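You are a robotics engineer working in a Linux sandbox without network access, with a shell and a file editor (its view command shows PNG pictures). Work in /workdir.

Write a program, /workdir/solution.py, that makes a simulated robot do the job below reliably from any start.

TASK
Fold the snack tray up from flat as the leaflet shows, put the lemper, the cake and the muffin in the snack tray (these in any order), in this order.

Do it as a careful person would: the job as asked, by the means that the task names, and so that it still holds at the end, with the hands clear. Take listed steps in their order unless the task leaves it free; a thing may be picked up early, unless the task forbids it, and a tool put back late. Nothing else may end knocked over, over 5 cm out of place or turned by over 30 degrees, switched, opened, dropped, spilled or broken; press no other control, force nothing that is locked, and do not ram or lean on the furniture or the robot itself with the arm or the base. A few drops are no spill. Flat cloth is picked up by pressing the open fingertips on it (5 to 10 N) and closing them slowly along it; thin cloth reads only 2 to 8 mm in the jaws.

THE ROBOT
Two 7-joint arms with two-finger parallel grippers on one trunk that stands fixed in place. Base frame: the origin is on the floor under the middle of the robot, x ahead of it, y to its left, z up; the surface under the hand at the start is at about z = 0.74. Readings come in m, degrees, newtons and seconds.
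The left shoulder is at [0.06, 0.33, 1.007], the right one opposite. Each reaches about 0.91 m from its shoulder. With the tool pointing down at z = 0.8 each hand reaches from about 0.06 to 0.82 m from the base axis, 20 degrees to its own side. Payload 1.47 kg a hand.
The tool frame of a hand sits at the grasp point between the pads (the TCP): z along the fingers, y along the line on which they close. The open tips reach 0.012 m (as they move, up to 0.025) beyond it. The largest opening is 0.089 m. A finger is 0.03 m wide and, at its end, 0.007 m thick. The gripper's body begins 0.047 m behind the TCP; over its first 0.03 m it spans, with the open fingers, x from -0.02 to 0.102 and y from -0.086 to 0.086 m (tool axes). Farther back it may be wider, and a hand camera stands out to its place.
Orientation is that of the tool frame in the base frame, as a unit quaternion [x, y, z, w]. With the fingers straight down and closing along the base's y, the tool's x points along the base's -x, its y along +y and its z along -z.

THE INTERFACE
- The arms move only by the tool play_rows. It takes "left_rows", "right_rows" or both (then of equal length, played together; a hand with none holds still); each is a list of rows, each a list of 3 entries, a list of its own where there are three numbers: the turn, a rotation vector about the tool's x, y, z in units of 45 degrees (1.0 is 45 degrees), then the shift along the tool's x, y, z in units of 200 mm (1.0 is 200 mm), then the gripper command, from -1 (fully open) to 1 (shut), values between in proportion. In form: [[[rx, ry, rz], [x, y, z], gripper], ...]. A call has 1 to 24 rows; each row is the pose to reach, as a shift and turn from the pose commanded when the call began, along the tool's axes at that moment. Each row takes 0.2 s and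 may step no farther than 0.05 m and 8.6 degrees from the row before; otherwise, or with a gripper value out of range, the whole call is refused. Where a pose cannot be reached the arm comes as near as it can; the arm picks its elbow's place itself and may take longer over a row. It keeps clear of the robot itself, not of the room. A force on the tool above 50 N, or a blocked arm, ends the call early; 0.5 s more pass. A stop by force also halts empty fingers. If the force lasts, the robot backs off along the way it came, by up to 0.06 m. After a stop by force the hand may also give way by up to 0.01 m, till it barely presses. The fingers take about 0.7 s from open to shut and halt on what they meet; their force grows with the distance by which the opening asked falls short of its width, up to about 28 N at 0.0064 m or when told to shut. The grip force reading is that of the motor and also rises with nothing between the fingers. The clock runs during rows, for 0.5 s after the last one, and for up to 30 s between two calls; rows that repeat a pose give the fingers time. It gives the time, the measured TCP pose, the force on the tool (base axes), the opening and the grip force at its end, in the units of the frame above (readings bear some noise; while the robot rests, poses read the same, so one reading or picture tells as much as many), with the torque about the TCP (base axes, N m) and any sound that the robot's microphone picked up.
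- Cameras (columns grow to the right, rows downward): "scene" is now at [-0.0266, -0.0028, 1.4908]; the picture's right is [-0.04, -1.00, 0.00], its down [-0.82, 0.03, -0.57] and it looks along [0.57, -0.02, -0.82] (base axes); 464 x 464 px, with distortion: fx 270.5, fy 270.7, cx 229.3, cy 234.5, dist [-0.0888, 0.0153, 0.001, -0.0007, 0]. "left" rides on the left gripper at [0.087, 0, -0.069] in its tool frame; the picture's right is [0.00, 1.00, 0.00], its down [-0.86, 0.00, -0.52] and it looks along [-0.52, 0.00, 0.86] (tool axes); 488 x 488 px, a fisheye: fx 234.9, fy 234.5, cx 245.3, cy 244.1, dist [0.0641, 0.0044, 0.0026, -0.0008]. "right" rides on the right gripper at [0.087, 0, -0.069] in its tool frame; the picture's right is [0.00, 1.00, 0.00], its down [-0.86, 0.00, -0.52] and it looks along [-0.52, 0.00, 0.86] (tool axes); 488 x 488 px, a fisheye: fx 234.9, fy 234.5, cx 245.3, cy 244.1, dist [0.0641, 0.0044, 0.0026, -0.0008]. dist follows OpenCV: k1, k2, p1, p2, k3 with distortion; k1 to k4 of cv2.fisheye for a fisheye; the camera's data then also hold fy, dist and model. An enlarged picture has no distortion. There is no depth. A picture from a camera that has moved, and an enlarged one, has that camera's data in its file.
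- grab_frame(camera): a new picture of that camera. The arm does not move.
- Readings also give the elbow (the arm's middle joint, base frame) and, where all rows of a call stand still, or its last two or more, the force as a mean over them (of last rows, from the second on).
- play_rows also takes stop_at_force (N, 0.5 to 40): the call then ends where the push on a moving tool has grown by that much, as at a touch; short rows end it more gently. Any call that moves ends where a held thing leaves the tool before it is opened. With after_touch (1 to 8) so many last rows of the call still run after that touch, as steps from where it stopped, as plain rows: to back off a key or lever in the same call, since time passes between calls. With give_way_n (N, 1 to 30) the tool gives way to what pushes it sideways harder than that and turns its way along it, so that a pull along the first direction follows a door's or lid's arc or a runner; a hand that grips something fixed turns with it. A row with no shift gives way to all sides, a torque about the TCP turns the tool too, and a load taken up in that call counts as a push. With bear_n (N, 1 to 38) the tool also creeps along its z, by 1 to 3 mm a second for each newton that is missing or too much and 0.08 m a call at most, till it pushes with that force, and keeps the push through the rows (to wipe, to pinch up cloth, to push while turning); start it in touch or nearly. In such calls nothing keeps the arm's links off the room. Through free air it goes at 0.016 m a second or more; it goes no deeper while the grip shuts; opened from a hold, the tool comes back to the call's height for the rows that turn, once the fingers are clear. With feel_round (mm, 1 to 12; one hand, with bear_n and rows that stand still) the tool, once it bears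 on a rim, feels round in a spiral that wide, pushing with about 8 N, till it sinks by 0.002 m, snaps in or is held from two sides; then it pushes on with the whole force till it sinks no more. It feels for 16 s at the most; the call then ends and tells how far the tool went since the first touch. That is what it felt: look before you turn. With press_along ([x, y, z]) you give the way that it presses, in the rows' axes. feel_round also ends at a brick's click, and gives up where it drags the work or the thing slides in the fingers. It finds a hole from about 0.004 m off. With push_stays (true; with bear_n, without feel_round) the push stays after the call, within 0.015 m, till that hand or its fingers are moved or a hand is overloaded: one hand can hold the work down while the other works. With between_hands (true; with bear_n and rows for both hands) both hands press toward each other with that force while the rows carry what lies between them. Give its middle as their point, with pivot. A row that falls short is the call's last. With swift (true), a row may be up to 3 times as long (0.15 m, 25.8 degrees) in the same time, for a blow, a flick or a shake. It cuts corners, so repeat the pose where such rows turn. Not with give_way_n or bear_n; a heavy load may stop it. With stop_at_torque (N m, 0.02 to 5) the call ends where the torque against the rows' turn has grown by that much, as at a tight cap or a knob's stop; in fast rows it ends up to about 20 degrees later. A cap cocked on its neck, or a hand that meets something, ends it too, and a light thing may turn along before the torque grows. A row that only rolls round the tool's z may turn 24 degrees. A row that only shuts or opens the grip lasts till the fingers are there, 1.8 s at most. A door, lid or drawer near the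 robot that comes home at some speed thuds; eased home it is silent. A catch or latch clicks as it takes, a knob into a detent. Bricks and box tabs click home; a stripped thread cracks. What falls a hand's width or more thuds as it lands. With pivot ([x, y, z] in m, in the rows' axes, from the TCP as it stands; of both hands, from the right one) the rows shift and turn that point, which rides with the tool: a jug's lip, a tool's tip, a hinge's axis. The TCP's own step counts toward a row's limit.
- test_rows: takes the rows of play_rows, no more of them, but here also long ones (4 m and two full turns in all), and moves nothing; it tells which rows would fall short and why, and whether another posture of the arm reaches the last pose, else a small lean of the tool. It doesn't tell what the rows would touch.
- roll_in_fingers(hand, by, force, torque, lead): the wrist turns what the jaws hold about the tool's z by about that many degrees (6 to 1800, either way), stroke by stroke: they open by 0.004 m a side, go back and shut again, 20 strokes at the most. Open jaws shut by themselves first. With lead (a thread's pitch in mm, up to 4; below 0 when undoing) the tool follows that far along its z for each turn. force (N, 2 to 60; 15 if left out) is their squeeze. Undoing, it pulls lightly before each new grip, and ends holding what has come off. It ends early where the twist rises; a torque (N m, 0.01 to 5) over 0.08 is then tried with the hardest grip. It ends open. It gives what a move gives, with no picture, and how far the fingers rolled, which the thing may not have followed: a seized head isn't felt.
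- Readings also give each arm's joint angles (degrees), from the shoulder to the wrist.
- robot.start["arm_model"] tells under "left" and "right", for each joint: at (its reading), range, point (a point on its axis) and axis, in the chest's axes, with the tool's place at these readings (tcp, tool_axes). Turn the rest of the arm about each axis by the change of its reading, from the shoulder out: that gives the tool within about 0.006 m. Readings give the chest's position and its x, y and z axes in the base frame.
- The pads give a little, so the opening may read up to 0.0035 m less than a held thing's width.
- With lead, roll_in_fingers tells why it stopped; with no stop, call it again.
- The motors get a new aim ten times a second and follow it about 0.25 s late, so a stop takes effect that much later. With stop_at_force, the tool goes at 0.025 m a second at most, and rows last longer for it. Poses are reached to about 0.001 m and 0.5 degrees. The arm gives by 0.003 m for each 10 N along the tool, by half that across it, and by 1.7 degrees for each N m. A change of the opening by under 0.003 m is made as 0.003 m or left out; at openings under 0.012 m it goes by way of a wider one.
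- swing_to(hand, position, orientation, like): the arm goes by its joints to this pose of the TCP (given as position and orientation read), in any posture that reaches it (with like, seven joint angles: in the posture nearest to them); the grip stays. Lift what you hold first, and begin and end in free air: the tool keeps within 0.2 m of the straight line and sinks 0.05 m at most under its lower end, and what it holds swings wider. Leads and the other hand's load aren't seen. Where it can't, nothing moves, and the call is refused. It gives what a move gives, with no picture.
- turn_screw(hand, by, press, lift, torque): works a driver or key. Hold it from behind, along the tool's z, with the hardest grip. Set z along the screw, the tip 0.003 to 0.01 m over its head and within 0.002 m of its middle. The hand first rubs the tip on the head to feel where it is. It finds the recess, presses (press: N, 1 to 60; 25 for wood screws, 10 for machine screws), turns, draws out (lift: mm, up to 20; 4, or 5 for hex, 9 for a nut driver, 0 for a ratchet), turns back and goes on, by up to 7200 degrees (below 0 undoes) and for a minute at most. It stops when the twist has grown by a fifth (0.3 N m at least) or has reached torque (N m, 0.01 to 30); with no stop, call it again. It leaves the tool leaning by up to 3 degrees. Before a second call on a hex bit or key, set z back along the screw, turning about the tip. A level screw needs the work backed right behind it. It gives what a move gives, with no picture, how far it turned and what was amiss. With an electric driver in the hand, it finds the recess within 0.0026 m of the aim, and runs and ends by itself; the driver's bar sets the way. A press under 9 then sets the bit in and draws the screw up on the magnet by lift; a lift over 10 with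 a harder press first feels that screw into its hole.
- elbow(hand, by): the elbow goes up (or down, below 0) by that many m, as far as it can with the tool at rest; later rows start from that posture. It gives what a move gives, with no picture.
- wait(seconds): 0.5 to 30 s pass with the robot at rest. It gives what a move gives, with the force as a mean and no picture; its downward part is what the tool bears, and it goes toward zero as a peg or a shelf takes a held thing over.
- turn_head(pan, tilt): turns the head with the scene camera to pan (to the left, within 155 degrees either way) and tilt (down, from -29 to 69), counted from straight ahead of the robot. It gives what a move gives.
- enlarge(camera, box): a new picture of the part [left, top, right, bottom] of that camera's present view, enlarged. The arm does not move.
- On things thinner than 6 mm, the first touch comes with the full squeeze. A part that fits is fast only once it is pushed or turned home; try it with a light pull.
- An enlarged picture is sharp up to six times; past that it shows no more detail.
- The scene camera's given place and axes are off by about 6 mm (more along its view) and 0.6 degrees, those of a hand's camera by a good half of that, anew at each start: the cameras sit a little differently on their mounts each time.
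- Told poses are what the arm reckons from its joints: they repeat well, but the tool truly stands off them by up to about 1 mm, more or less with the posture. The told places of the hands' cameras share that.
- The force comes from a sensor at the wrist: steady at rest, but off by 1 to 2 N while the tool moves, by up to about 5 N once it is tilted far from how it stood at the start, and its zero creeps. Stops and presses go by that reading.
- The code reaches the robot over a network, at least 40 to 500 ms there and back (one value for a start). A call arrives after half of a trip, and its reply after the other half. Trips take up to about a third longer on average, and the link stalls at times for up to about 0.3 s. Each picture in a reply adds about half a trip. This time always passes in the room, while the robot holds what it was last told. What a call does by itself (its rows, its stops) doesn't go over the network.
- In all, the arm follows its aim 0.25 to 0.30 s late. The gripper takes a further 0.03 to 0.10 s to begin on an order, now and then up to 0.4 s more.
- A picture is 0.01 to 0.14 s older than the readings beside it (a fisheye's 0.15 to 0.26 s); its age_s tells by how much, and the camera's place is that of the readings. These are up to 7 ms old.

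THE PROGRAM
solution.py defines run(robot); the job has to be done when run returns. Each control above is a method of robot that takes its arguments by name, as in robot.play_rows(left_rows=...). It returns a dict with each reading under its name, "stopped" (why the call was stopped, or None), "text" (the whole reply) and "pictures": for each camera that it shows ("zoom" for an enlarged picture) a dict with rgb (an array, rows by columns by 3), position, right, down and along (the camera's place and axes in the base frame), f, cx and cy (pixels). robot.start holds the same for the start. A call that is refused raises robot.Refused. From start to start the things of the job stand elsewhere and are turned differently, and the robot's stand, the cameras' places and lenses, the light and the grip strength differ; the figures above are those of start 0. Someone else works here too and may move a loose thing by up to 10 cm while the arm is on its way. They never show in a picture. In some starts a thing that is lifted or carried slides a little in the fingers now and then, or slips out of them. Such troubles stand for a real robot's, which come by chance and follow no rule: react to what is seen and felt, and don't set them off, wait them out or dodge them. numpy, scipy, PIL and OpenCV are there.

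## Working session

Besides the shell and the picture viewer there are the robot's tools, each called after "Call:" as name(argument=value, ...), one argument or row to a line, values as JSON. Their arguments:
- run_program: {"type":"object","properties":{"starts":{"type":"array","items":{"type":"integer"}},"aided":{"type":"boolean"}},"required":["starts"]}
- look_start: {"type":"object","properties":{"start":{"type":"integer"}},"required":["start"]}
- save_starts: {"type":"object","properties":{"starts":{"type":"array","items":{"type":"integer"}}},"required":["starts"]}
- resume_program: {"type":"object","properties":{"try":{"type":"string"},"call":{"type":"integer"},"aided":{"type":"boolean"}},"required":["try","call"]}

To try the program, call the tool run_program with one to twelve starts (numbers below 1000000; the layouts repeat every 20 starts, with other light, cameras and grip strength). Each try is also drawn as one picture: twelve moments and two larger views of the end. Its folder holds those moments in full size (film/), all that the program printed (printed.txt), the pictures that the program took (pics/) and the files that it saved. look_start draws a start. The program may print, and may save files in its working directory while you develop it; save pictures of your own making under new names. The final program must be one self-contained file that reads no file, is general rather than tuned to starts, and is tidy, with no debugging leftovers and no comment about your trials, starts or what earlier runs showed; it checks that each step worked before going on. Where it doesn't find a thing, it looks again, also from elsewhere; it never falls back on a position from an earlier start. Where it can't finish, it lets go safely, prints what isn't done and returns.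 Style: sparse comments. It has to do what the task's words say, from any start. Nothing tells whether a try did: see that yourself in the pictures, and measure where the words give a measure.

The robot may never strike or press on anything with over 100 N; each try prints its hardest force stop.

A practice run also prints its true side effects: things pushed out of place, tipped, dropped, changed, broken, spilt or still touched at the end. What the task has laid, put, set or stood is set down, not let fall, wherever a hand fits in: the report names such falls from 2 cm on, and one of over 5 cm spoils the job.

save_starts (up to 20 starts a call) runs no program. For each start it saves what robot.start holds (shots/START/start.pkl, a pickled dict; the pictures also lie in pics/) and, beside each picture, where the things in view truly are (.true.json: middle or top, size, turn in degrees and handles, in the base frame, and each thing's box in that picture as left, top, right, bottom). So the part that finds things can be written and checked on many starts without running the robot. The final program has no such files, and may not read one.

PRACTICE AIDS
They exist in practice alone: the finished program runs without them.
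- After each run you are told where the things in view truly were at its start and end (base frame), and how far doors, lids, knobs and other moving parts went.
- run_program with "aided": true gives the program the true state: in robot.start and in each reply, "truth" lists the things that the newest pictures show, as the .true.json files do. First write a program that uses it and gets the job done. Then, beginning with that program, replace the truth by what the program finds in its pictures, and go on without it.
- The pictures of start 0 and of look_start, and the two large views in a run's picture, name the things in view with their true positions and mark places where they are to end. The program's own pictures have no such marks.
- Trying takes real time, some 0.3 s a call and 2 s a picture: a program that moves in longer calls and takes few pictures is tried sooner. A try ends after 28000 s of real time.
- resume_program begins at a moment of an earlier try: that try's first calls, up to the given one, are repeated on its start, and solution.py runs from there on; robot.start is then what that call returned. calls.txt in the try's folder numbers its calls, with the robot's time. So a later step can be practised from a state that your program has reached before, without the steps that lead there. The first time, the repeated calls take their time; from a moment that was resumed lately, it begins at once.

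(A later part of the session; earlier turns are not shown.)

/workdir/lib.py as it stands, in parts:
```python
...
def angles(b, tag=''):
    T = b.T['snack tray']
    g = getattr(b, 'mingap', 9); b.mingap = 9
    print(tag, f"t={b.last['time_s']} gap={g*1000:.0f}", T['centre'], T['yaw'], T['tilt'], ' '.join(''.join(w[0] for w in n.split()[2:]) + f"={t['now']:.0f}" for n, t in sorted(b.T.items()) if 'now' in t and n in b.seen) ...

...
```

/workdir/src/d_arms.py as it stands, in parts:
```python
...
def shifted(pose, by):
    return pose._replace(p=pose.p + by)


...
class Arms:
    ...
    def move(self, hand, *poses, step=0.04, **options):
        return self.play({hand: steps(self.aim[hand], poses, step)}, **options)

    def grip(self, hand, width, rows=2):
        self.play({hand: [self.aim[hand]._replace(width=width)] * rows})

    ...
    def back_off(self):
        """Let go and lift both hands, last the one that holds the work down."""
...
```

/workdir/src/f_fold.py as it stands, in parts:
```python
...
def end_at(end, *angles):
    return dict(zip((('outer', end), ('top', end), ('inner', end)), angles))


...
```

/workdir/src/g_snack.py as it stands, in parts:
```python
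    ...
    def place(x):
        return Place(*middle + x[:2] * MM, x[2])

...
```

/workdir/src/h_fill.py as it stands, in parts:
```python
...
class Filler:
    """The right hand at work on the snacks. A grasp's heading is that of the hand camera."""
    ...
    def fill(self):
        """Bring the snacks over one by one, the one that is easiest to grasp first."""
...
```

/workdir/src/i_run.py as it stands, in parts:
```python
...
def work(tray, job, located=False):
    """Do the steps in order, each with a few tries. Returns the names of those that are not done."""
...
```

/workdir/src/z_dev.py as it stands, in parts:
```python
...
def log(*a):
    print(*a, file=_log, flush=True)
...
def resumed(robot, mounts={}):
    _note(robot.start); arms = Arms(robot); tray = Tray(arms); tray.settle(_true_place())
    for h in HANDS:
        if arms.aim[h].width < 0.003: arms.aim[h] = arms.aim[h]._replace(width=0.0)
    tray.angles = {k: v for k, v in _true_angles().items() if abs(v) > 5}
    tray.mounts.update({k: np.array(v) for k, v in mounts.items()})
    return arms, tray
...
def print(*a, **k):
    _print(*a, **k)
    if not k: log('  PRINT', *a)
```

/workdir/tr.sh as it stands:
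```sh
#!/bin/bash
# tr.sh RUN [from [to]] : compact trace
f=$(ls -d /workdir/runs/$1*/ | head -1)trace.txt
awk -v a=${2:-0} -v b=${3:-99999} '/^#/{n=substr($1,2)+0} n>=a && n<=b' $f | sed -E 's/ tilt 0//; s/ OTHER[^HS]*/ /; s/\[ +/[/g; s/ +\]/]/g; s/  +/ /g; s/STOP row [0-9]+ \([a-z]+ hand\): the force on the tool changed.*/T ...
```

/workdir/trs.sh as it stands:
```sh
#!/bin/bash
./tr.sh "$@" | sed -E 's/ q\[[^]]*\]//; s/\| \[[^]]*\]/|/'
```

View /workdir/runs/065_start35/film.png

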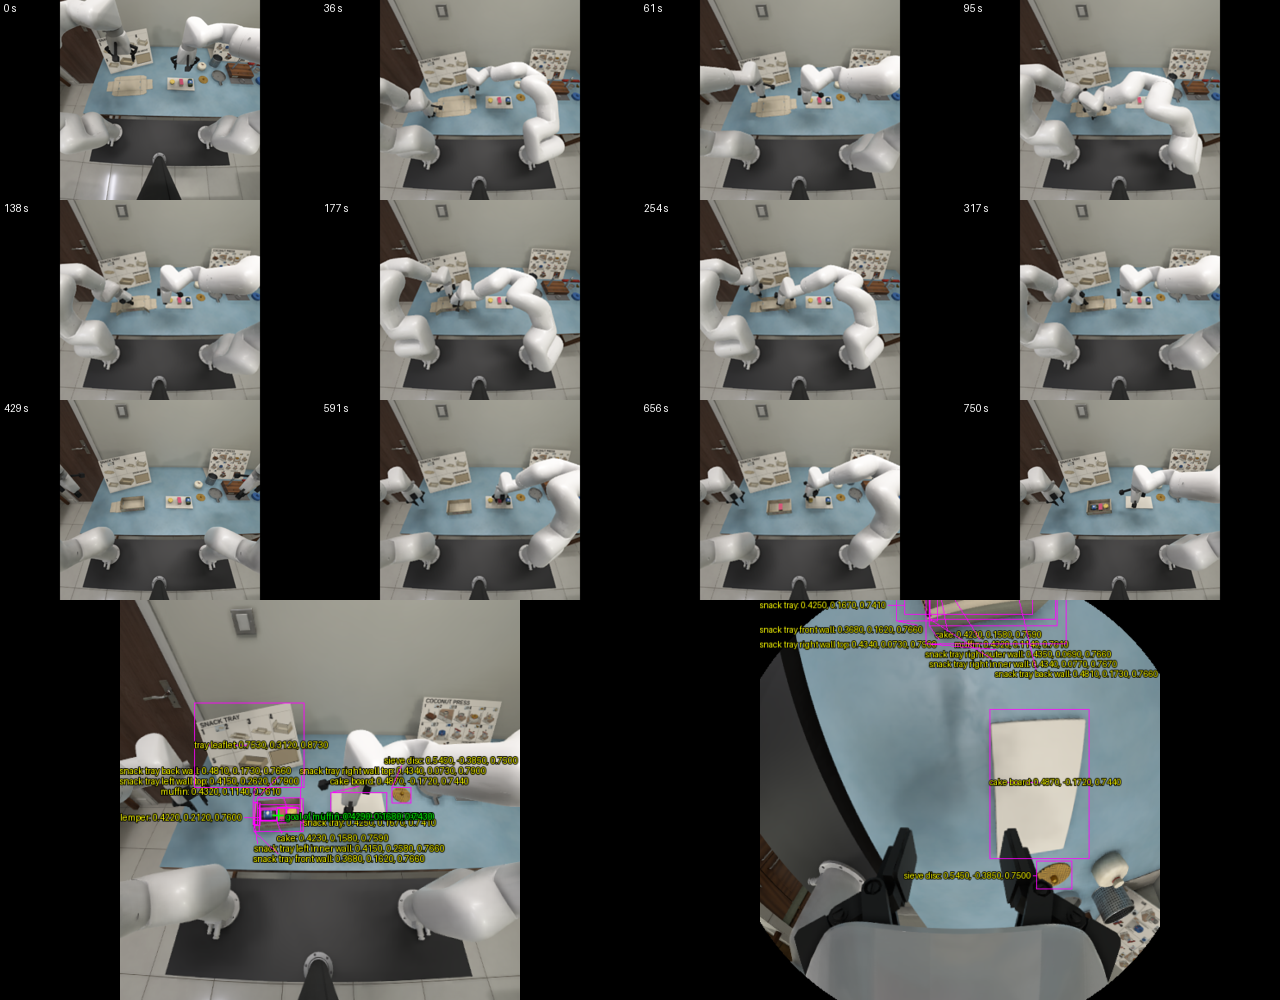

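```bash
cd /workdir && ./trs.sh 065_start35 353 366 | cut -c1-200; echo; ./trs.sh 065_start32 104 135 | cut -c1-200; for s in 39 40 43; do grep -B2 -A3 "passed its limit" runs/065_start$s/trace.txt | sed -E 's/ q\[[^]]*\]//' | cut -c1-220; echo; done
```

```text
#353 652.1 work.fill._fill.fill.search.travel R [500.5 -150.9 179.8] w59.7 F[-0.9,0.3,0.1] | 
 SIGHT @355 cak f3 m0.80 [0.4267 0.1517 6.6001]
 SIGHT @355 lem f9 m0.92 [0.4845 -0.2496 -3.1542]
 SIGHT @355 muf f9 m0.96 [0.4898 -0.0954 67.4998]
#356 655.6 work.fill._fill.fill.transfer.pick.travel R [490.3 -95. 55.7] w59.7 F[-0.3,0.2,0.3] | 
 SIGHT @358 lem f9 m0.84 [0.4859 -0.2484 167.1602]
 SIGHT @358 muf f9 m0.97 [0.4892 -0.0957 172.4664]
#359 658.0 work.fill._fill.fill.transfer.pick R [489.5 -96. 55.7] w59.7 F[-0.4,0.6,0.0] | 
#360 663.4 work.fill._fill.fill.transfer.pick R [489.1 -95.3 13.7] w59.7 F[-0.5,0.8,0.3] | 
 SIGHT @362 muf f9 m0.95 [0.4897 -0.0952 22.5051] inhand [0.5 0.1]
#363 666.7 work.fill._fill.fill.transfer.pick R [489.1 -96.4 14.6] w40.9 F[-0.1,0.1,-0.2] | 
#364 668.2 work.fill._fill.fill.transfer R [489.1 -96.2 24.1] w40.9 F[-0.7,0.2,-0.1] | 
#365 669.6 work.fill._fill.fill.transfer.carry R [489.3 -96.6 72.6] w40.9 F[-0.6,0.2,-0.5] | 
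 COVER @367 muffin 0.78

#104 204.4 work.wall.__init__.aside R [379.3 -78.2 147.2] w0.0 F[0.4,0.2,0.0] | 
#105 207.4 work.wall.__init__.travel.turn_for.aside L [381.9 461. 145.1] w0.0 F[-0.1,0.1,0.1] | 
#106 210.5 work.wall.__init__.travel.turn_for.swing L [379.5 462. 145.8] w0.0 F[0.1,0.0,-0.2] | 
#107 213.5 work.wall.__init__.travel L [444.8 199.6 62.1] w0.0 F[0.7,0.0,1.4] | 
#108 217.5 work.wall.__init__.land.lower L [445.2 199.8 5.2] w0.0 F[1.1,0.5,2.6] | TOUCH
#109 219.5 work.wall.__init__.press.bear L [444.9 201.1 2.3] w1.6 F[-10.9,3.9,32.7] | 
#110 221.5 work.wall.__init__.press.bear L [445. 201.3 2.4] w1.6 F[8.6,-0.6,31.6] | 
#111 222.9 work.wall.__init__.press.bear L [444.9 201.4 2.3] w1.6 F[9.5,2.5,32.0] | 
#112 228.4 work.wall.look.travel.turn_for.swing R [379.7 -78.5 146.] w0.0 F[0.5,0.2,0.3] | 
#113 230.7 work.wall.look.travel R [450.7 135.8 104.7] w0.0 F[0.3,0.5,0.2] | 
 FIT @115 [0.4311 0.1898 100.5476] agree 0.61 moved 2.3 seen W 0/0 L 0/0 0/0/0 R 0/0 0/0/0 | 
 SHAPE @115 [-869,0,-161,-1044,-2116,-4203]
 FIT @115 [0.4308 0.1898 100.6347] agree 0.96 moved 2.2 seen W 23/0 L 0/0 0/0/0 R 0/0 0/0/0 | 
#116 234.2 work.wall.look.travel R [359.4 136. 105.9] w34.8 F[0.7,-0.1,0.5] | 
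 FIT @118 [0.4307 0.1903 100.6229] agree 0.94 moved 0.5 seen W 21/0 L 0/0 0/0/0 R 0/0 0/0/0 | 
#119 238.4 work.wall.travel R [321.8 103.5 38.9] w0.0 F[0.2,0.4,0.7] | 
#120 239.6 work.wall R [321.6 103.1 38.7] w0.0 F[0.7,0.1,0.3] | 
#121 241.2 work.wall R [325.7 104.1 8.4] w0.0 F[0.3,0.4,0.3] | 
#122 246.4 work.wall R [411.3 122. 24.3] w0.0 F[-8.7,-3.1,7.7] | 
#123 248.2 work.wall.bear R [414.2 122.6 20.3] w0.0 F[-11.4,-7.3,13.6] | 
#124 249.9 work.wall.bear R [417.6 123.4 13.8] w0.0 F[-14.8,-11.0,22.8] | 
#125 251.7 work.wall.bear R [417.9 123.5 13.5] w0.0 F[-18.3,-15.1,27.6] | 
#126 254.9 work.wall R [367. 109.8 66.8] w0.0 F[1.0,-0.8,0.3] | 
#127 256.3 work.wall.look.travel R [431.9 106.5 93.5] w0.0 F[-0.3,0.3,-0.1] | 
 FIT @129 [0.4313 0.1902 100.7908] agree 0.96 moved 1.0 seen W 93/0 L -42/0 0/0/0 R -41/0 0/0/0 | 
 SHAPE @129 [0,-1446,-3450,-4275,-4368,-3905]
 FIT @129 [0.4313 0.1902 100.7908] agree 0.96 moved 1.0 seen W 93/0 L -42/0 0/0/0 R -41/0 0/0/0 | 
#130 260.3 work.wall.aside R [379.9 -79.6 146.] w0.0 F[0.6,0.3,-0.5] | 
#131 262.5 work.wall.release L [444.9 199.8 5.6] w0.0 F[0.7,0.5,2.3] | 
#132 263.9 work.wall.release.rise L [445.9 199.8 19.9] w0.0 F[1.2,0.3,1.4] | 
#133 265.2 work.wall.release.rise L [445.5 199.9 89.] w0.0 F[0.9,0.3,1.5] | 
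#134 267.8 work.wall.__init__.aside L [378.1 460.3 145.9] w0.0 F[0.1,0.0,0.1] | 
#135 274.1 work.wall.__init__.travel.turn_for.swing R [380.3 -79.4 146.] w0.0 F[0.7,0.4,-0.1] | 
#206 424.0 work.fold_end.close_on_wall R [395.  234.1   9. ] w12.5 g0.1 F[-0.1, -0.3, 0.3] |  OTHER [440.8 367.9 747.7] F[0.4, 2.5, 28.0] q[-16, 11, 2, 140, 32, 40, 42] STOP row 6 (right hand): the held thing left the to
#207 425.0 work.fold_end.close_on_wall R [394.5 233.2   8.9] w13.2 g1.1 F[1.4, 2.2, -0.6] |  OTHER [440.8 367.9 747.7] F[0.1, 2.3, 28.2] q[-16, 11, 2, 140, 32, 40, 42]
#208 426.1 work.fold_end.close_on_wall R [394.6 232.6   9. ] w9.2 g27.6 F[0.3, 0.0, 0.8] |  STOP row 2 (left hand): the force on the tool passed its limit at 50 
#209 428.1 work.fold_end.close_on_wall.renew.press.bear L [440.5 367.7   7.4] w0.0 g22.2 F[-10.5, -2.9, 27.1] | 
#210 429.8 work.fold_end.close_on_wall.renew.press.bear L [440.4 367.6   7.2] w0.0 g21.8 F[-1.0, 1.9, 26.7] | 
#211 431.2 work.fold_end.close_on_wall.renew.press.bear L [440.5 367.8   7.3] w0.0 g21.3 F[-0.4, 4.9, 27.9] | 

#71 125.0 work.fold_wall R [342.3  18.3  39.9] w0.0 g22.4 F[-0.1, 0.3, 0.0] |  OTHER [477.1  92.2 743.6] F[8.1, 0.4, 32.1] q[12, 19, 12, 134, 58, 24, -29]
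#72 126.6 work.fold_wall R [345.9  18.2   8.4] w0.0 g22.1 F[0.3, 0.3, 0.2] |  OTHER [477.1  92.2 743.6] F[7.5, 0.4, 32.9] q[12, 19, 12, 134, 58, 25, -29]
#73 127.8 work.fold_wall R [354.6  17.4   8.3] w0.0 g22.2 F[0.3, 0.1, 0.1] |  STOP row 3 (left hand): the force on the tool passed its limit at 50 
#74 129.8 work.fold_wall.renew.press.bear L [478.6  93.4   2.4] w1.6 g12.8 F[-10.7, 6.2, 31.6] | 
#75 131.7 work.fold_wall.renew.press.bear L [478.5  93.5   2.6] w1.9 g12.9 F[7.6, -2.6, 32.5] | 
#76 133.0 work.fold_wall.renew.press.bear L [478.5  93.5   2.6] w1.9 g12.7 F[10.4, -0.5, 31.7] | 

#78 127.6 work.fold_wall R [340.2 120.3  38.8] w0.0 g22.3 F[0.4, -0.1, -0.4] |  OTHER [468.  211.7 744.1] F[9.3, 1.9, 32.1] q[-1, 13, 9, 142, 59, 28, -38]
#79 129.0 work.fold_wall R [345.  121.2   8.3] w0.0 g22.2 F[0.4, 0.0, -0.3] |  OTHER [468.  211.7 744.1] F[9.4, 1.7, 32.7] q[-1, 13, 9, 142, 59, 28, -38]
#80 130.2 work.fold_wall R [354.2 122.1   8.3] w0.0 g21.7 F[0.0, 0.0, -0.5] |  STOP row 3 (left hand): the force on the tool passed its limit at 50 
#81 132.5 work.fold_wall.renew.press.bear L [468.1 212.5   3. ] w1.3 g2.5 F[-10.4, 3.7, 30.8] | 
#82 134.8 work.fold_wall.renew.press.bear L [468.  212.8   3.4] w1.3 g23.4 F[7.1, -2.0, 33.3] | 
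#83 136.1 work.fold_wall.renew.press.bear L [467.7 212.9   2.6] w3.9 g17.9 F[7.9, 1.2, 34.1] | 
```

```bash
cd /workdir && cat mont.py | head -30; python3 -c "
from PIL import Image
ims=[Image.open(f'runs/065_start35/{n}') for n in ('see_339.jpg','see_343.jpg','see_358.jpg')]+[Image.open(f'runs/065_start32/{n}') for n in ('fit_087.jpg','fit_103.jpg')]
h=420
ims=[i.resize((int(i.width*h/i.height),h)) for i in ims]
W=max(sum(i.width for i in ims[:3]),sum(i.width for i in ims[3:]))
m=Image.new('RGB',(W,2*h))
x=0
for i in ims[:3]: m.paste(i,(x,0)); x+=i.width
x=0
for i in ims[3:]: m.paste(i,(x,h)); x+=i.width
m.save('v/retry065.png')
"
```

```text
import sys
from PIL import Image
out,cols,size=sys.argv[1],int(sys.argv[2]),int(sys.argv[3])
fs=sys.argv[4:]
rows=(len(fs)+cols-1)//cols
W=Image.new('RGB',(size*cols,size*rows))
for k,f in enumerate(fs):
    im=Image.open(f).convert('RGB'); s=size/max(im.size)
    W.paste(im.resize((int(im.size[0]*s),int(im.size[1]*s)),Image.LANCZOS),(size*(k%cols),size*(k//cols)))
W.save(out)
```

View /workdir/v/retry065.png

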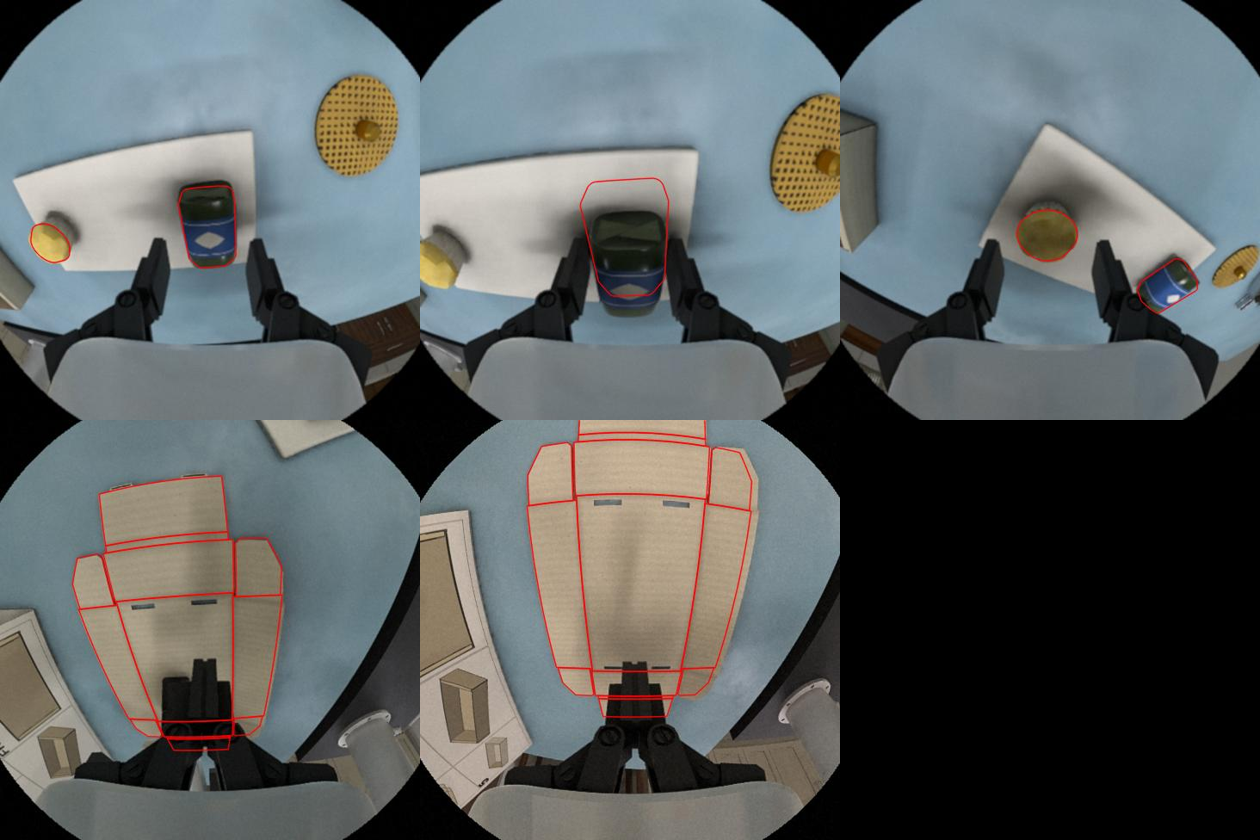

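```bash
cd /workdir && grep -h -o "STOP row.*passed its limit.*" runs/06[1-5]_*/trace.txt | cut -c1-200 | sort | uniq -c; cat runs/065_start40/printed.txt; grep -n -i "limit\|hardest" runs/065_start40/calls.txt | head; cat src/z_dev.py | sed -n 1,70p
```

```text
      2 STOP row 11 (left hand): the force on the tool passed its limit at 50
      1 STOP row 2 (left hand): the force on the tool passed its limit at 50 
      3 STOP row 3 (left hand): the force on the tool passed its limit at 50 
      1 STOP row 5 (right hand): the force on the tool passed its limit at 50
      1 STOP row 6 (left hand): the force on the tool passed its limit at 50 
The tray is folded and the snacks are in it.


# ---- development hooks (not part of the program)
import time as _time
from PIL import Image as _Image
np.set_printoptions(suppress=True, precision=4, linewidth=200)
_log = open('trace.txt', 'w')
_T = {}
_n = [0]
def _note(reply):
    tr = reply.get('truth')
    if tr:
        for t in (tr['things'] if isinstance(tr, dict) else tr): _T[t['name']] = t
def _true_place():
    T = _T['snack tray']; yaw = T['yaw']
    if np.sin(np.radians(yaw)) < 0: yaw += 180
    return Place(*T['centre'][:2], yaw % 360)
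def _true_angles():
    if 'snack tray' not in _T: return {}
    flip = np.sin(np.radians(_T['snack tray']['yaw'])) < 0
    s = -1 if flip else 1; out = {}
    g = lambda n: _T.get('snack tray ' + n, {}).get('now', 0)
    for side, n in ((s, 'back'), (-s, 'front')):
        out['wall', side] = g(n + ' wall')
        for end, e in ((s, 'right'), (-s, 'left')): out['ear', end, side] = g(f'{e} {n} ear')
    for end, e in ((s, 'right'), (-s, 'left')):
        out['outer', end], out['top', end], out['inner', end] = g(e + ' outer wall'), g(e + ' wall top'), g(e + ' inner wall')
    return out
def _fmt(a):
    f = lambda *ks: '/'.join(f'{a.get(k, 0):.0f}' for k in ks)
    return (f"W {f(('wall', 1), ('wall', -1))} L {f(('ear', 1, 1), ('ear', 1, -1))} {f(('outer', 1), ('top', 1), ('inner', 1))}"
            f" R {f(('ear', -1, 1), ('ear', -1, -1))} {f(('outer', -1), ('top', -1), ('inner', -1))}")
def _state():
    if 'snack tray' not in _T: return ''
    return f"{_true_place().xyw} tilt {_T['snack tray']['tilt']} {_fmt(_true_angles())}"
def log(*a):
    print(*a, file=_log, flush=True)
_call = Arms.call
def _traced(self, name, **kw):
    import sys
    f = sys._getframe(1); chain = []
    while f and f.f_code.co_name != 'run' and len(chain) < 12:
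        if f.f_code.co_name not in ('play', 'move', 'attempt', 'picture', '_measure', '<listcomp>', '<lambda>'): chain.append(f.f_code.co_name)
        f = f.f_back
    if not _T: _note(self.robot.start)
    try: r = _call(self, name, **kw)
    except Trouble as e:
        log('REFUSED', name, chain, e); raise
    _note(r); _n[0] += 1
    if name in ('wait', 'grab_frame'): return r
    hands = [h for h in HANDS if h + '_rows' in kw or kw.get('hand') == h]
    R = self.reading; s = f"#{_n[0]} {R['time_s']} {'.'.join(chain[::-1])}"
    for h in hands:
        tip = self.tip(h); loc = _true_place().local(tip) if 'snack tray' in _T else (tip - (0, 0, TABLE)) * 1000
        s += f" {h[0].upper()} {np.round(loc, 1)} w{R[h + '_gripper_width'] * 1000:.1f} g{R[h + '_grip_force']} F{R[h + '_force']} q{np.round(R[h + '_joint angles']).astype(int).tolist()}"
    s += ' | ' + _state()
    for h in HANDS:
        if h not in hands and np.linalg.norm(R[h + '_force']) > 6:
            s += f" OTHER {np.round(self.tip(h) * 1000, 1)} F{R[h + '_force']} q{np.round(R[h + '_joint angles']).astype(int).tolist()}"
    if r.get('heard'): s += ' HEARD ' + str(r['heard'])
    if r['stopped']: s += ' STOP ' + r['stopped'][11:75]
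    s += ''.join(' SHORT ' + l[50:170] for l in r['text'].split('\n') if 'out of reach' in l)
    log(s); return r
Arms.call = _traced
def _draw(view, place, angles):
    im = view.pic['rgb'].copy()
    for c in panels(angles):
        n = len(c) // 2; P = place.points((c[:n] + c[n:]) / 2)
        P = np.vstack([np.linspace(P[i], P[(i + 1) % n], 8) for i in range(n)])
        q = view.pixels(P); q = q[q[:, 0] > -90]
```

```bash
cd /workdir && cat src/b_vision.py; cat build.sh
```

```text
# ---------------------------------------------------------------- pictures

class View:
    """A picture with its colours taken relative to the blue of the table. Without a known mount it is trusted less."""

    def __init__(self, pic, mount=None):
        self.pic, self.doubt = pic, 2 * MM * (mount is None)
        self.given = np.array([pic['right'], pic['down'], pic['along']], float).T
        self.position, self.axes = self.mounted(np.zeros(6) if mount is None else mount)
        rgb = cv2.GaussianBlur(pic['rgb'].astype(np.float32), (0, 0), 0.7)
        log = np.log(rgb + 8)
        colour = np.dstack([log[..., 2] - log[..., 0], log[..., 1] - (log[..., 0] + log[..., 2]) / 2, log.mean(2)])
        lit = colour[colour[..., 2] > np.log(50)]
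        bluest = np.percentile(lit[:, 0], 90)
        self.colour = colour - np.median(lit[np.abs(lit[:, 0] - bluest) < 0.1], 0)

    def mounted(self, mount):
        """The camera's place and axes, corrected by a shift (mm) and turn (degrees) in its own axes."""
        turn = Rot.from_rotvec(mount[3:], degrees=True).as_matrix()
        return np.asarray(self.pic['position']) + self.given @ mount[:3] * MM, self.given @ turn

    def pixels(self, points):
        pic = self.pic
        x, y, z = np.moveaxis((points - self.position) @ self.axes, -1, 0)
        r = np.hypot(x, y) + 1e-12
        t = np.arctan2(r, z)
        if pic.get('model') == 'fisheye':
            k = pic['dist']
            scale = t * (1 + k[0] * t**2 + k[1] * t**4 + k[2] * t**6 + k[3] * t**8) / r
            a, b = x * scale, y * scale
        else:
            k1, k2, p1, p2, k3 = pic.get('dist', np.zeros(5))
            a, b = x / z, y / z
            q = a * a + b * b
            scale = 1 + k1 * q + k2 * q**2 + k3 * q**3
            a, b = (a * scale + 2 * p1 * a * b + p2 * (q + 2 * a * a),
                    b * scale + p1 * (q + 2 * b * b) + 2 * p2 * a * b)
        out = np.stack([pic['cx'] + pic['f'] * a, pic['cy'] + pic.get('fy', pic['f']) * b], -1)
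        return np.where((t < 1.05)[..., None], out, -99).astype(np.float32)

    def sample(self, xy, z=TABLE):
        """Blueness, greenness and brightness at an array of points of a level plane; dark if unseen."""
        q = self.pixels(np.dstack([xy, np.full(xy.shape[:2], z)]))
        return np.moveaxis(cv2.remap(self.colour, q[..., 0], q[..., 1], cv2.INTER_LINEAR,
                                     borderValue=(-0.25, 0, -9)), -1, 0)

    def cast(self, points, z=TABLE):
        """Where the camera sees these points against a level plane."""
        return hit(self.position, points - self.position, z)


def hit(origin, rays, z=TABLE):
    return origin[:2] + rays[..., :2] * (z - origin[2]) / np.minimum(rays[..., 2:], -1e-3)


def is_table(blue, green, light):
    return (blue > -0.17) & (blue < 0.2) & (np.abs(green) < 0.07) & (light > -1.0)


def is_card(blue, green, light):
    return (blue < -0.27) & (blue > -0.65) & (np.abs(green) < 0.09) & (light > -1.2)


class Grid:
    """Square cells on the table round a point; rows run along x, columns along y."""

    def __init__(self, centre, half, cell):
        self.cell, self.origin = cell, np.asarray(centre)[:2] - half
        steps = [np.arange(int(2 * h / cell) + 1) * cell for h in np.broadcast_to(half, 2)]
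        self.xy = self.origin + np.dstack(np.meshgrid(*steps, indexing='ij'))

    def paint(self, outlines):
        mask = np.zeros(self.xy.shape[:2], np.uint8)
        for outline in outlines:
            corners = np.round((outline - self.origin) / self.cell * 16).astype(np.int32)[:, ::-1]
            cv2.fillConvexPoly(mask, cv2.convexHull(np.ascontiguousarray(corners)), 1, shift=4)
        return mask

    def read(self, image, xy):
        index = np.round((xy[..., :2] - self.origin) / self.cell).astype(int)
        index = np.clip(index, 0, np.array(image.shape) - 1)
        return image[index[..., 0], index[..., 1]]


def disc(radius):
    return cv2.getStructuringElement(cv2.MORPH_ELLIPSE, (2 * radius + 1,) * 2)


# ---------------------------------------------------------------- the tray's shape

# Millimetres. Creases are named ('wall', side), ('ear', end, side) and ('outer' | 'top' | 'inner', end).
CARD = 3.0
WALL_CREASE, WALL_HEIGHT, EAR_CREASE, END_CREASE = 56.5, 47.5, 94.5, 98.5
EAR_OUTLINE = [(0, 3.2), (49, 3.2), (52.5, 6.5), (52.5, 30), (28, 44.5), (0, 45.5)]
END_PANELS = [('outer', 48.0, 57.5, 57.5), ('top', 6.5, 54.0, 53.5), ('inner', 45.3, 53.5, 50.8)]
FLAT = {}


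def panels(angles):
    """Corners of the card's panels in the tray's axes, for crease angles in degrees (0 if not given)."""
    def slab(origin, a, b, outline):
        mid = origin + np.array(outline) @ np.array([a, b])
        half = np.cross(a, b) * CARD / 2
        return np.vstack([mid + half, mid - half])

    def turned(a, b, crease):
        cos, sin = polar(1, angles.get(crease, 0))
        return a * cos + b * sin, b * cos - a * sin

    def oblong(a, b0, b1):
        return [(-a, b0), (a, b0), (a, b1), (-a, b1)]

    U, V, Z = np.eye(3)
    middle = Z * CARD / 2
    out = [slab(middle, U, V, oblong(END_CREASE, -WALL_CREASE, WALL_CREASE))]
    for side in (NEAR, FAR):
        origin = middle + V * side * WALL_CREASE
        rise, inward = turned(V * side, Z, ('wall', side))
        out.append(slab(origin, U, rise, oblong(EAR_CREASE, 0, WALL_HEIGHT)))
        for end in (1, -1):
            along = turned(U * end, inward, ('ear', end, side))[0]
            out.append(slab(origin + U * end * EAR_CREASE, along, rise, EAR_OUTLINE))
    for end in (1, -1):
        origin, along, inward = middle + U * end * END_CREASE, U * end, Z
        for name, length, root, tip in END_PANELS:
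            along, inward = turned(along, inward, (name, end))
            out.append(slab(origin, along, V, [(0, -root), (0, root), (length, tip), (length, -tip)]))
            origin = origin + along * length
    return out


def outlines(view, place, angles):
    return [view.cast(place.points(corners)) for corners in panels(angles)]


def card_map(view, grid):
    colour = view.sample(grid.xy)
    return is_card(*colour).astype(np.float32) - is_table(*colour)


def search_tray(view, guess, angles, reach, turns):
    """The best match of the tray's outline within `reach` of the guess, and its score (2 at best)."""
    cell, half = 3 * MM, 0.27
    grid, patch = Grid(guess.centre, np.add(reach, half), cell), Grid(guess.centre, half, cell)
    seen = card_map(view, grid)
    best = (-9, guess)
    for turn in turns:
        inside = patch.paint(outlines(view, Place(*guess.xyw + (0, 0, turn)), angles))
        around = cv2.dilate(inside, disc(5)) - inside
        within = inside - cv2.erode(inside, disc(10))
        template = within / within.sum() - around / around.sum()
        scores = cv2.matchTemplate(seen, template.astype(np.float32), cv2.TM_CCORR)
        i, j = np.unravel_index(scores.argmax(), scores.shape)
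        if scores[i, j] > best[0]:
            xy = guess.centre[:2] + grid.xy[i, j] - patch.origin
            best = (scores[i, j], Place(*xy, guess.yaw + turn))
    return best[1], best[0]


def best_shape(view, place, shapes):
    """Of several sets of crease angles, the first that explains the picture about as well as any."""
    grid = Grid(place.centre, 0.27, 1.5 * MM)
    seen = card_map(view, grid)
    scores = np.array([(seen * grid.paint(outlines(view, place, shape))).sum() for shape in shapes])
    return shapes[np.argmax(scores > scores.max() - 150)]


class Edges:
    """Points on the expected outline of the tray, matched to card-to-table edges in one view."""

    def __init__(self, view, place, angles, reach):
        self.view, reach = view, reach + 2 * view.doubt
        shapes = outlines(view, place, angles)
        first = np.cumsum([0] + [len(shape) for shape in shapes])
        corners = np.vstack(shapes)
        samples = []
        for shape, offset in zip(shapes, first):
            hull = cv2.convexHull((shape / MM).astype(np.float32), returnPoints=False).ravel() + offset
            for i, j in zip(hull, np.roll(hull, -1)):
                n = int(np.linalg.norm(corners[j] - corners[i]) / 0.004)
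                samples += [(i, j, (k + 0.5) / n) for k in range(n)]
        i, j, t = np.array(samples).T
        i, j, t = i.astype(int), j.astype(int), t[:, None]
        along = corners[j] - corners[i]
        points = corners[i] + along * t
        normal = along[:, ::-1] * (1, -1) / np.linalg.norm(along, axis=1, keepdims=True)

        grid = Grid(place.centre, 0.3, MM)
        covered = grid.paint(shapes)
        exposed = sum(grid.read(covered, points + normal * d) for d in (0.002, 0.005)) == 0

        # Steps along each normal are about half a pixel long.
        pixel = [view.pixels(np.c_[points + normal * d, np.full(len(points), TABLE)]) for d in (0, MM)]
        step = np.clip(0.5 * MM / (np.linalg.norm(pixel[1] - pixel[0], axis=1) + 1e-6), 0.2 * MM, 2 * MM)
        span = 5
        offsets = np.arange(-45, 46) * step[:, None]
        colour = view.sample(points[:, None] + normal[:, None] * offsets[..., None])
        table, card = is_table(*colour), is_card(*colour)
        rise = np.clip(colour[0], -0.5, 0.05)
        rise = np.roll(rise, -2, 1) + np.roll(rise, -1, 1) - np.roll(rise, 1, 1) - np.roll(rise, 2, 1)
        likely = np.roll(table, -span, 1) & np.roll(card, span, 1) & (np.abs(offsets) < reach + step[:, None])
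        likely[:, :span] = likely[:, -span:] = False
        k = np.where(likely, rise * (1 - 0.3 * np.abs(offsets) / reach), -9).argmax(1).clip(1, 89)
        rows = np.arange(len(k))
        a, b, c = (rise[rows, k + d] for d in (-1, 0, 1))
        offset = offsets[rows, k] + step * np.clip((a - c) / 2 / np.minimum(a - 2 * b + c, -1e-3), -1, 1)
        found = exposed & likely[rows, k] & (b > 0.2)
        visible = (table | card)[:, 45 - span] & (table | card)[:, 45 + span]
        self.expected = (exposed & (visible | found)).sum()

        self.i, self.j, self.t, self.normal = i[found], j[found], t[found], normal[found]
        self.sigma = 0.3 * MM + step[found] + view.doubt
        seen = np.c_[points + normal * offset[:, None], np.full(len(points), TABLE)][found]
        self.rays = (seen - view.position) @ view.axes

    def misfit(self, corners, position, axes):
        points = corners[self.i] * (1 - self.t) + corners[self.j] * self.t
        off = hit(position, points - position) - hit(position, self.rays @ axes.T)
        return (off * self.normal).sum(1) / self.sigma


def robust(misfit):
    return misfit / (1 + misfit**2) ** 0.3


def agreement(edges, misfit):
    return (np.abs(misfit) < 2).sum() / max(sum(e.expected for e in edges), 60)


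def fit_tray(views, place, angles, slack):
    """Refine the tray's place and the creases named in `slack` (how far each may be off, in degrees).

    Returns the place, the angles and the share of the visible outline that agrees with them."""
    names = list(slack)
    start = np.r_[place.xyw, [angles.get(name, 0) for name in names]]
    spread = np.r_[0.02, 0.02, 10, list(slack.values())]

    def unpack(x):
        values = start + x * spread
        return Place(*values[:3]), {**angles, **dict(zip(names, values[3:]))}

    def misfit(x):
        place, angles = unpack(x)
        corners = place.points(np.vstack(panels(angles)))
        return np.concatenate([e.misfit(corners, e.view.position, e.view.axes) for e in edges])

    x = np.zeros(len(start))
    for reach in (0.012, 0.006, 0.003):
        edges = [Edges(view, *unpack(x), reach) for view in views]
        x = least_squares(lambda x: np.r_[robust(misfit(x) * 0.003 / reach), x * 2], x, max_nfev=12).x
    return *unpack(x), agreement(edges, misfit(x))


def fit_mounts(pictures, place):
    """From several pictures (hand, picture) of the flat blank: its place, both cameras' mount errors, the agreement."""
    corners = np.vstack(panels(FLAT))
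    spread = np.r_[0.02, 0.02, 10, ([3.0] * 3 + [0.35] * 3) * 2]
    start = np.r_[place.xyw, np.zeros(12)]
    views = [View(pic, np.zeros(6)) for _, pic in pictures]

    def unpack(x):
        values = start + x * spread
        return Place(*values[:3]), {'left': values[3:9], 'right': values[9:]}

    def misfit(x):
        place, mounts = unpack(x)
        return np.concatenate([e.misfit(place.points(corners), *e.view.mounted(mounts[hand]))
                               for e, (hand, _) in zip(edges, pictures)])

    x = np.zeros(15)
    for reach in (0.016, 0.008, 0.004, 0.003):
        place, mounts = unpack(x)
        for view, (hand, _) in zip(views, pictures):
            view.position, view.axes = view.mounted(mounts[hand])
        edges = [Edges(view, place, FLAT, reach) for view in views]
        x = least_squares(lambda x: np.r_[robust(misfit(x) * 0.003 / reach), x * 6], x, max_nfev=15).x
    return *unpack(x), agreement(edges, misfit(x))


#!/bin/bash
# usage: build.sh [dev [extra.py]]
cd /workdir
python3 - "$@" <<'P'
import sys,glob
parts=[open(f).read().strip('\n') for f in sorted(glob.glob('src/[a-y]_*.py'))]
s='\n\n\n'.join(parts)+'\n'
if len(sys.argv)>1: s+=open('src/z_dev.py').read()
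for f in sys.argv[2:]: s+='\n'+open(f).read()
open('solution.py','w').write(s); compile(s,'solution.py','exec')
P
```

```bash
cd /workdir && cat e.py; sed -n 70,134p src/z_dev.py; ./trs.sh 065_start41 300 345 | cut -c1-170
```

```text
def run(robot):
    arms,tray=resumed(robot,{'left': [0]*6,'right': [0]*6}); tray.mounts.clear()
    tray.angles.update(end_at(-1,90,90,90))
    n=[0]; real=robot.play_rows
    # a real overload of the holder's push in the middle of close_on_wall
    _c=close_on_wall
    def cw(hinge):
        h=arms.hold.hand
        r=real(**{h+'_rows':[[[0,0,0],[0,0,0.03*k],1] for k in (1,2,3,4,5,5)]}); log('JOLT',r['stopped'],r[h+'_force'])
        _c(hinge)
    globals()['close_on_wall']=cw
    try: fold_end(tray,'left')
    except Trouble as e: print(e); arms.back_off()
        q = view.pixels(P); q = q[q[:, 0] > -90]
        if len(q): cv2.polylines(im, [np.round(q * 16).astype(np.int32)], False, (255, 0, 0), 1, cv2.LINE_AA, 4)
    return im
def _err(place):
    if 'snack tray' not in _T: return str(place.xyw)
    t = _true_place(); return f"err {np.round(t.local(place.centre)[:2], 1)} {place.yaw - t.yaw:.1f}"
_fit = fit_tray
def fit_tray(views, place, angles, slack):
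    out = _fit(views, place, angles, slack)
    log(f"  FIT @{_n[0]} {_err(out[0])} agree {out[2]:.2f} moved {out[0].gap(place) * 1000:.1f} seen {_fmt(out[1])} | {_state()}")
    _Image.fromarray(np.hstack([_draw(v, out[0], out[1]) for v in views])).save(f'fit_{_n[0]:03d}.jpg')
    return out
_fitm = fit_mounts
def fit_mounts(pictures, place):
    out = _fitm(pictures, place); log(f"  MOUNTS {_err(out[0])} {out[0].xyw} agree {out[2]:.2f}", {k: v.round(2).tolist() for k, v in out[1].items()}); return out
def resumed(robot, mounts={}):
    _note(robot.start); arms = Arms(robot); tray = Tray(arms); tray.settle(_true_place())
    for h in HANDS:
        if arms.aim[h].width < 0.003: arms.aim[h] = arms.aim[h]._replace(width=0.0)
    tray.angles = {k: v for k, v in _true_angles().items() if abs(v) > 5}
    tray.mounts.update({k: np.array(v) for k, v in mounts.items()})
    return arms, tray
def _food():
    return ' '.join(f"{n[:3]}{np.round(np.array(_T[n]['centre']) * 1000 - (0, 0, 740)).astype(int).tolist()}y{_T[n]['yaw']:.0f}t{_T[n]['tilt']}" for n in SNACKS if n in _T)
_state0 = _state
_filling = [False]
def _state():
    return _food() if _filling[0] else _state0()
_fill0 = Filler.fill
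def _fill(self):
    _filling[0] = True; return _fill0(self)
Filler.fill = _fill
_sight = sight
_drawn = {}
def sight(tray, view, name, floor=None):
    out = _sight(tray, view, name, floor)
    if out is None:
        if floor is not None: log(f'  SIGHT @{_n[0]} {name} none')
        return out
    s = f'  SIGHT @{_n[0]} {name[:3]} f{out.floor:.0f} m{out.match:.2f}'
    if name in _T:
        t = _T[name]; e = (out.place.centre - t['centre'])[:2] * 1000
        s += f" err {np.round(e, 1)} {0 if name == 'muffin' else (out.place.yaw - t['yaw'] - (90 if name == 'lemper' else 0) + 90) % 180 - 90:.0f}"
    else: s += f' {out.place.xyw}'
    if floor is not None:
        R = tray.arms.pose('right').R; s += f" inhand {np.round(((out.place.centre - tray.arms.tip('right')) * (1, 1, 0)) @ R[:, :2] * 1000, 1)}"
    log(s)
    if _drawn.get('n') != _n[0]: _drawn.update(n=_n[0], im=view.pic['rgb'].copy())
    q = view.pixels(out.place.points(SNACKS[name].shape + UP * out.floor)); q = q[q[:, 0] > -90]
    if len(q): cv2.polylines(_drawn['im'], [cv2.convexHull(np.round(q * 16).astype(np.int32))], True, (255, 0, 0), 1, cv2.LINE_AA, 4)
    _Image.fromarray(_drawn['im']).save(f'see_{_n[0]:03d}.jpg')
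    return out
_cover = cover
def cover(view, name, place, floor):
    out = _cover(view, name, place, floor); log(f'  COVER @{_n[0]} {name} {out:.2f}')
    _Image.fromarray(view.pic['rgb']).save(f'hold_{_n[0]:03d}.jpg'); return out
_shape = best_shape
def best_shape(view, place, shapes):
    grid = Grid(place.centre, 0.27, 1.5 * MM); seen = card_map(view, grid)
    sc = np.array([(seen * grid.paint(outlines(view, place, shape))).sum() for shape in shapes])
    log(f'  SHAPE @{_n[0]} {(sc - sc.max()).astype(int).tolist()}'); return _shape(view, place, shapes)
import builtins as _b; _print = _b.print
def print(*a, **k):
    _print(*a, **k)
    if not k: log('  PRINT', *a)
#300 602.8 work.last_end.end.look.travel L [423.4 227.6 105.4] w35.2 F[0.8,0.8,-0.3] | 
 FIT @302 [0.4274 0.1667 95.9065] agree 0.93 moved 4.2 seen W 92/90 L 89/89 90/89/90 R 89/89 91/90/90 | 
 SHAPE @302 [0,-4381,-4877,-5941,-6570,-4163,-2086]
 FIT @302 [0.4274 0.1667 95.9065] agree 0.93 moved 4.2 seen W 92/90 L 89/89 90/89/90 R 89/89 91/90/90 | 
#303 607.0 work.fill._fill.fill.aside L [380.9 437.9 146.5] w35.2 F[1.1,-0.3,-0.1] | 
#304 609.3 work.fill._fill.fill.look_in_tray.travel.turn_for.swing R [379.4 -101.4 143.7] w0.0 F[0.7,0.3,0.2] | 
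#305 611.2 work.fill._fill.fill.look_in_tray.travel R [433.1 127.1 119.9] w60.0 F[0.8,0.1,-0.1] | 
 SIGHT @307 cak f9 m0.77 [0.4078 -0.0767 107.9433]
 SIGHT @307 muf f9 m0.96 [0.4844 -0.0718 82.5001]
 FIT @307 [0.4286 0.1676 95.8669] agree 1.00 moved 1.5 seen W 90/91 L 89/89 90/88/90 R 89/89 92/90/90 | 
#308 615.9 work.fill._fill.fill.search.travel R [500.7 -149.6 180.4] w60.0 F[1.0,0.3,-0.5] | 
 SIGHT @310 cak f9 m0.89 [0.412 -0.0919 106.722]
 SIGHT @310 muf f9 m0.97 [0.4847 -0.0751 7.5001]
#311 619.4 work.fill._fill.fill.search.travel R [379.1 -279.8 179.9] w60.0 F[0.4,0.1,-0.2] | 
 SIGHT @313 cak f9 m0.93 [0.4094 -0.0943 106.5671]
 SIGHT @313 lem f9 m0.85 [0.3349 -0.1098 100.1269]
 SIGHT @313 muf f9 m0.94 [0.4836 -0.0752 157.5043]
#314 623.7 work.fill._fill.fill.transfer.pick.travel.turn_for.aside R [380.4 -103.6 149.7] w60.0 F[0.7,0.2,-0.2] | 
#315 626.9 work.fill._fill.fill.transfer.pick.travel.turn_for.swing R [380. -102.3 149.5] w60.0 F[0.5,0.3,0.1] | 
#316 628.7 work.fill._fill.fill.transfer.pick.travel R [408.8 -94.6 54.6] w44.0 F[0.7,0.3,0.0] | 
 SIGHT @318 cak f9 m0.96 [0.4093 -0.0891 106.3286]
 SIGHT @318 lem f9 m0.90 [0.3344 -0.1069 100.6598]
 SIGHT @318 muf f9 m0.94 [0.4849 -0.0748 172.5029]
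#319 631.5 work.fill._fill.fill.transfer.pick R [409.4 -88.2 55.1] w44.0 F[0.6,0.3,0.1] | 
#320 637.1 work.fill._fill.fill.transfer.pick R [409.6 -88.7 13.9] w44.0 F[0.5,0.3,0.2] | 
 SIGHT @322 cak f9 m0.96 [0.4085 -0.0869 106.6244] inhand [2. -0.6]
#323 641.0 work.fill._fill.fill.transfer.pick R [409. -89.8 13.7] w28.0 F[0.8,0.6,0.3] | 
#324 642.5 work.fill._fill.fill.transfer R [409. -89.8 23.6] w28.0 F[0.9,0.0,-0.6] | 
#325 644.1 work.fill._fill.fill.transfer.carry R [409.2 -89.2 72.3] w28.0 F[0.8,-0.1,-0.6] | 
 COVER @327 cake 0.89
#328 650.7 work.fill._fill.fill.transfer.carry R [429. 158.8 71.1] w28.0 F[0.8,-0.2,-0.6] | 
 COVER @330 cake 0.94
 FIT @330 [0.4279 0.1675 95.8158] agree 0.85 moved 0.8 seen W 92/89 L 89/89 90/90/90 R 89/89 91/89/90 | 
#331 653.5 work.fill._fill.fill.transfer.carry R [429.3 158.7 71.5] w28.0 F[0.9,-0.1,-0.6] | 
#332 659.0 work.fill._fill.fill.transfer.set_down R [428.9 159. 23.6] w28.0 F[1.0,-0.1,-0.5] | 
#333 663.2 work.fill._fill.fill.transfer.set_down R [428.8 159.1 7.5] w28.0 F[0.8,0.4,0.3] | TOUCH
#334 664.7 work.fill._fill.fill.transfer.set_down R [429.3 157.9 7.3] w36.8 F[0.7,0.1,-0.2] | 
#335 666.9 work.fill._fill.fill.transfer.set_down R [428.7 158.2 61.3] w36.8 F[0.7,-0.2,0.1] | 
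#336 668.2 work.fill._fill.fill.look_in_tray.travel.rise R [428.8 158.4 76.6] w36.8 F[1.0,0.0,-0.1] | 
#337 669.2 work.fill._fill.fill.look_in_tray.travel.rise R [428.2 157.5 85.] w36.8 F[0.5,-0.2,0.0] | 
#338 670.4 work.fill._fill.fill.look_in_tray.travel R [388.3 162.3 118.1] w60.0 F[0.8,0.2,-0.3] | 
 SIGHT @340 cak f3 m0.93 [0.4255 0.1597 5.778]
 SIGHT @340 lem f9 m0.81 [0.336 -0.1051 108.5366]
 FIT @340 [0.4284 0.1683 95.8673] agree 1.00 moved 1.0 seen W 90/90 L 89/89 90/88/90 R 89/89 90/88/90 | 
#341 675.2 work.fill._fill.fill.transfer.pick.travel.turn_for.aside R [379.4 -100.9 149.1] w60.0 F[0.9,0.4,-0.1] | 
#342 679.4 work.fill._fill.fill.transfer.pick.travel.turn_for.swing R [380.1 -101.8 149.3] w60.0 F[1.0,0.0,-0.1] | 
#343 681.4 work.fill._fill.fill.transfer.pick.travel R [335.7 -105.4 55.5] w52.0 F[0.7,0.0,-0.2] | 
 SIGHT @345 lem f9 m0.92 [0.3341 -0.1085 100.6859]
 SIGHT @345 muf f9 m0.95 [0.4838 -0.0746 37.4971]
```

```bash
cd /workdir && grep MOUNTS runs/065_start41/trace.txt; cat > e.py <<'E'
def run(robot):
    arms,tray=resumed(robot,{'left': [0]*6,'right': [0]*6}); tray.mounts.clear()
    tray.angles.update(end_at(-1,90,90,90)); tray.angles.update(end_at(1,90,90,90))
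    plan={'cake':0.0,'lemper':0.45,'muffin':0.3}
    held=Filler.holding
    def holding(self,name,grasp,offset):
        view=held(self,name,grasp,offset)
        if name in plan and view:
            t=plan.pop(name); a=arms.aim['right']
            by=(tray.place.centre-a.p)*(1,1,0)*t
            arms.move('right',shifted(a,by),step=0.012)
            a=arms.aim['right']
            arms.grip('right',a.width+0.012,3); arms.grip('right',a.width,3)
            log('LET GO',name)
        return view
    Filler.holding=holding
    print(work(tray,[('snacks',lambda tray: Filler(tray).fill())],True))
    arms.back_off()
E
./build.sh dev e.py
```

```text
  MOUNTS [ 0.3961  0.2624 94.9769] [ 0.3961  0.2624 94.9769] agree 0.97 {'left': [2.16, -2.92, 3.81, -0.07, 0.15, 0.04], 'right': [-0.45, -0.55, -3.78, 0.04, -0.02, 0.08]}
```

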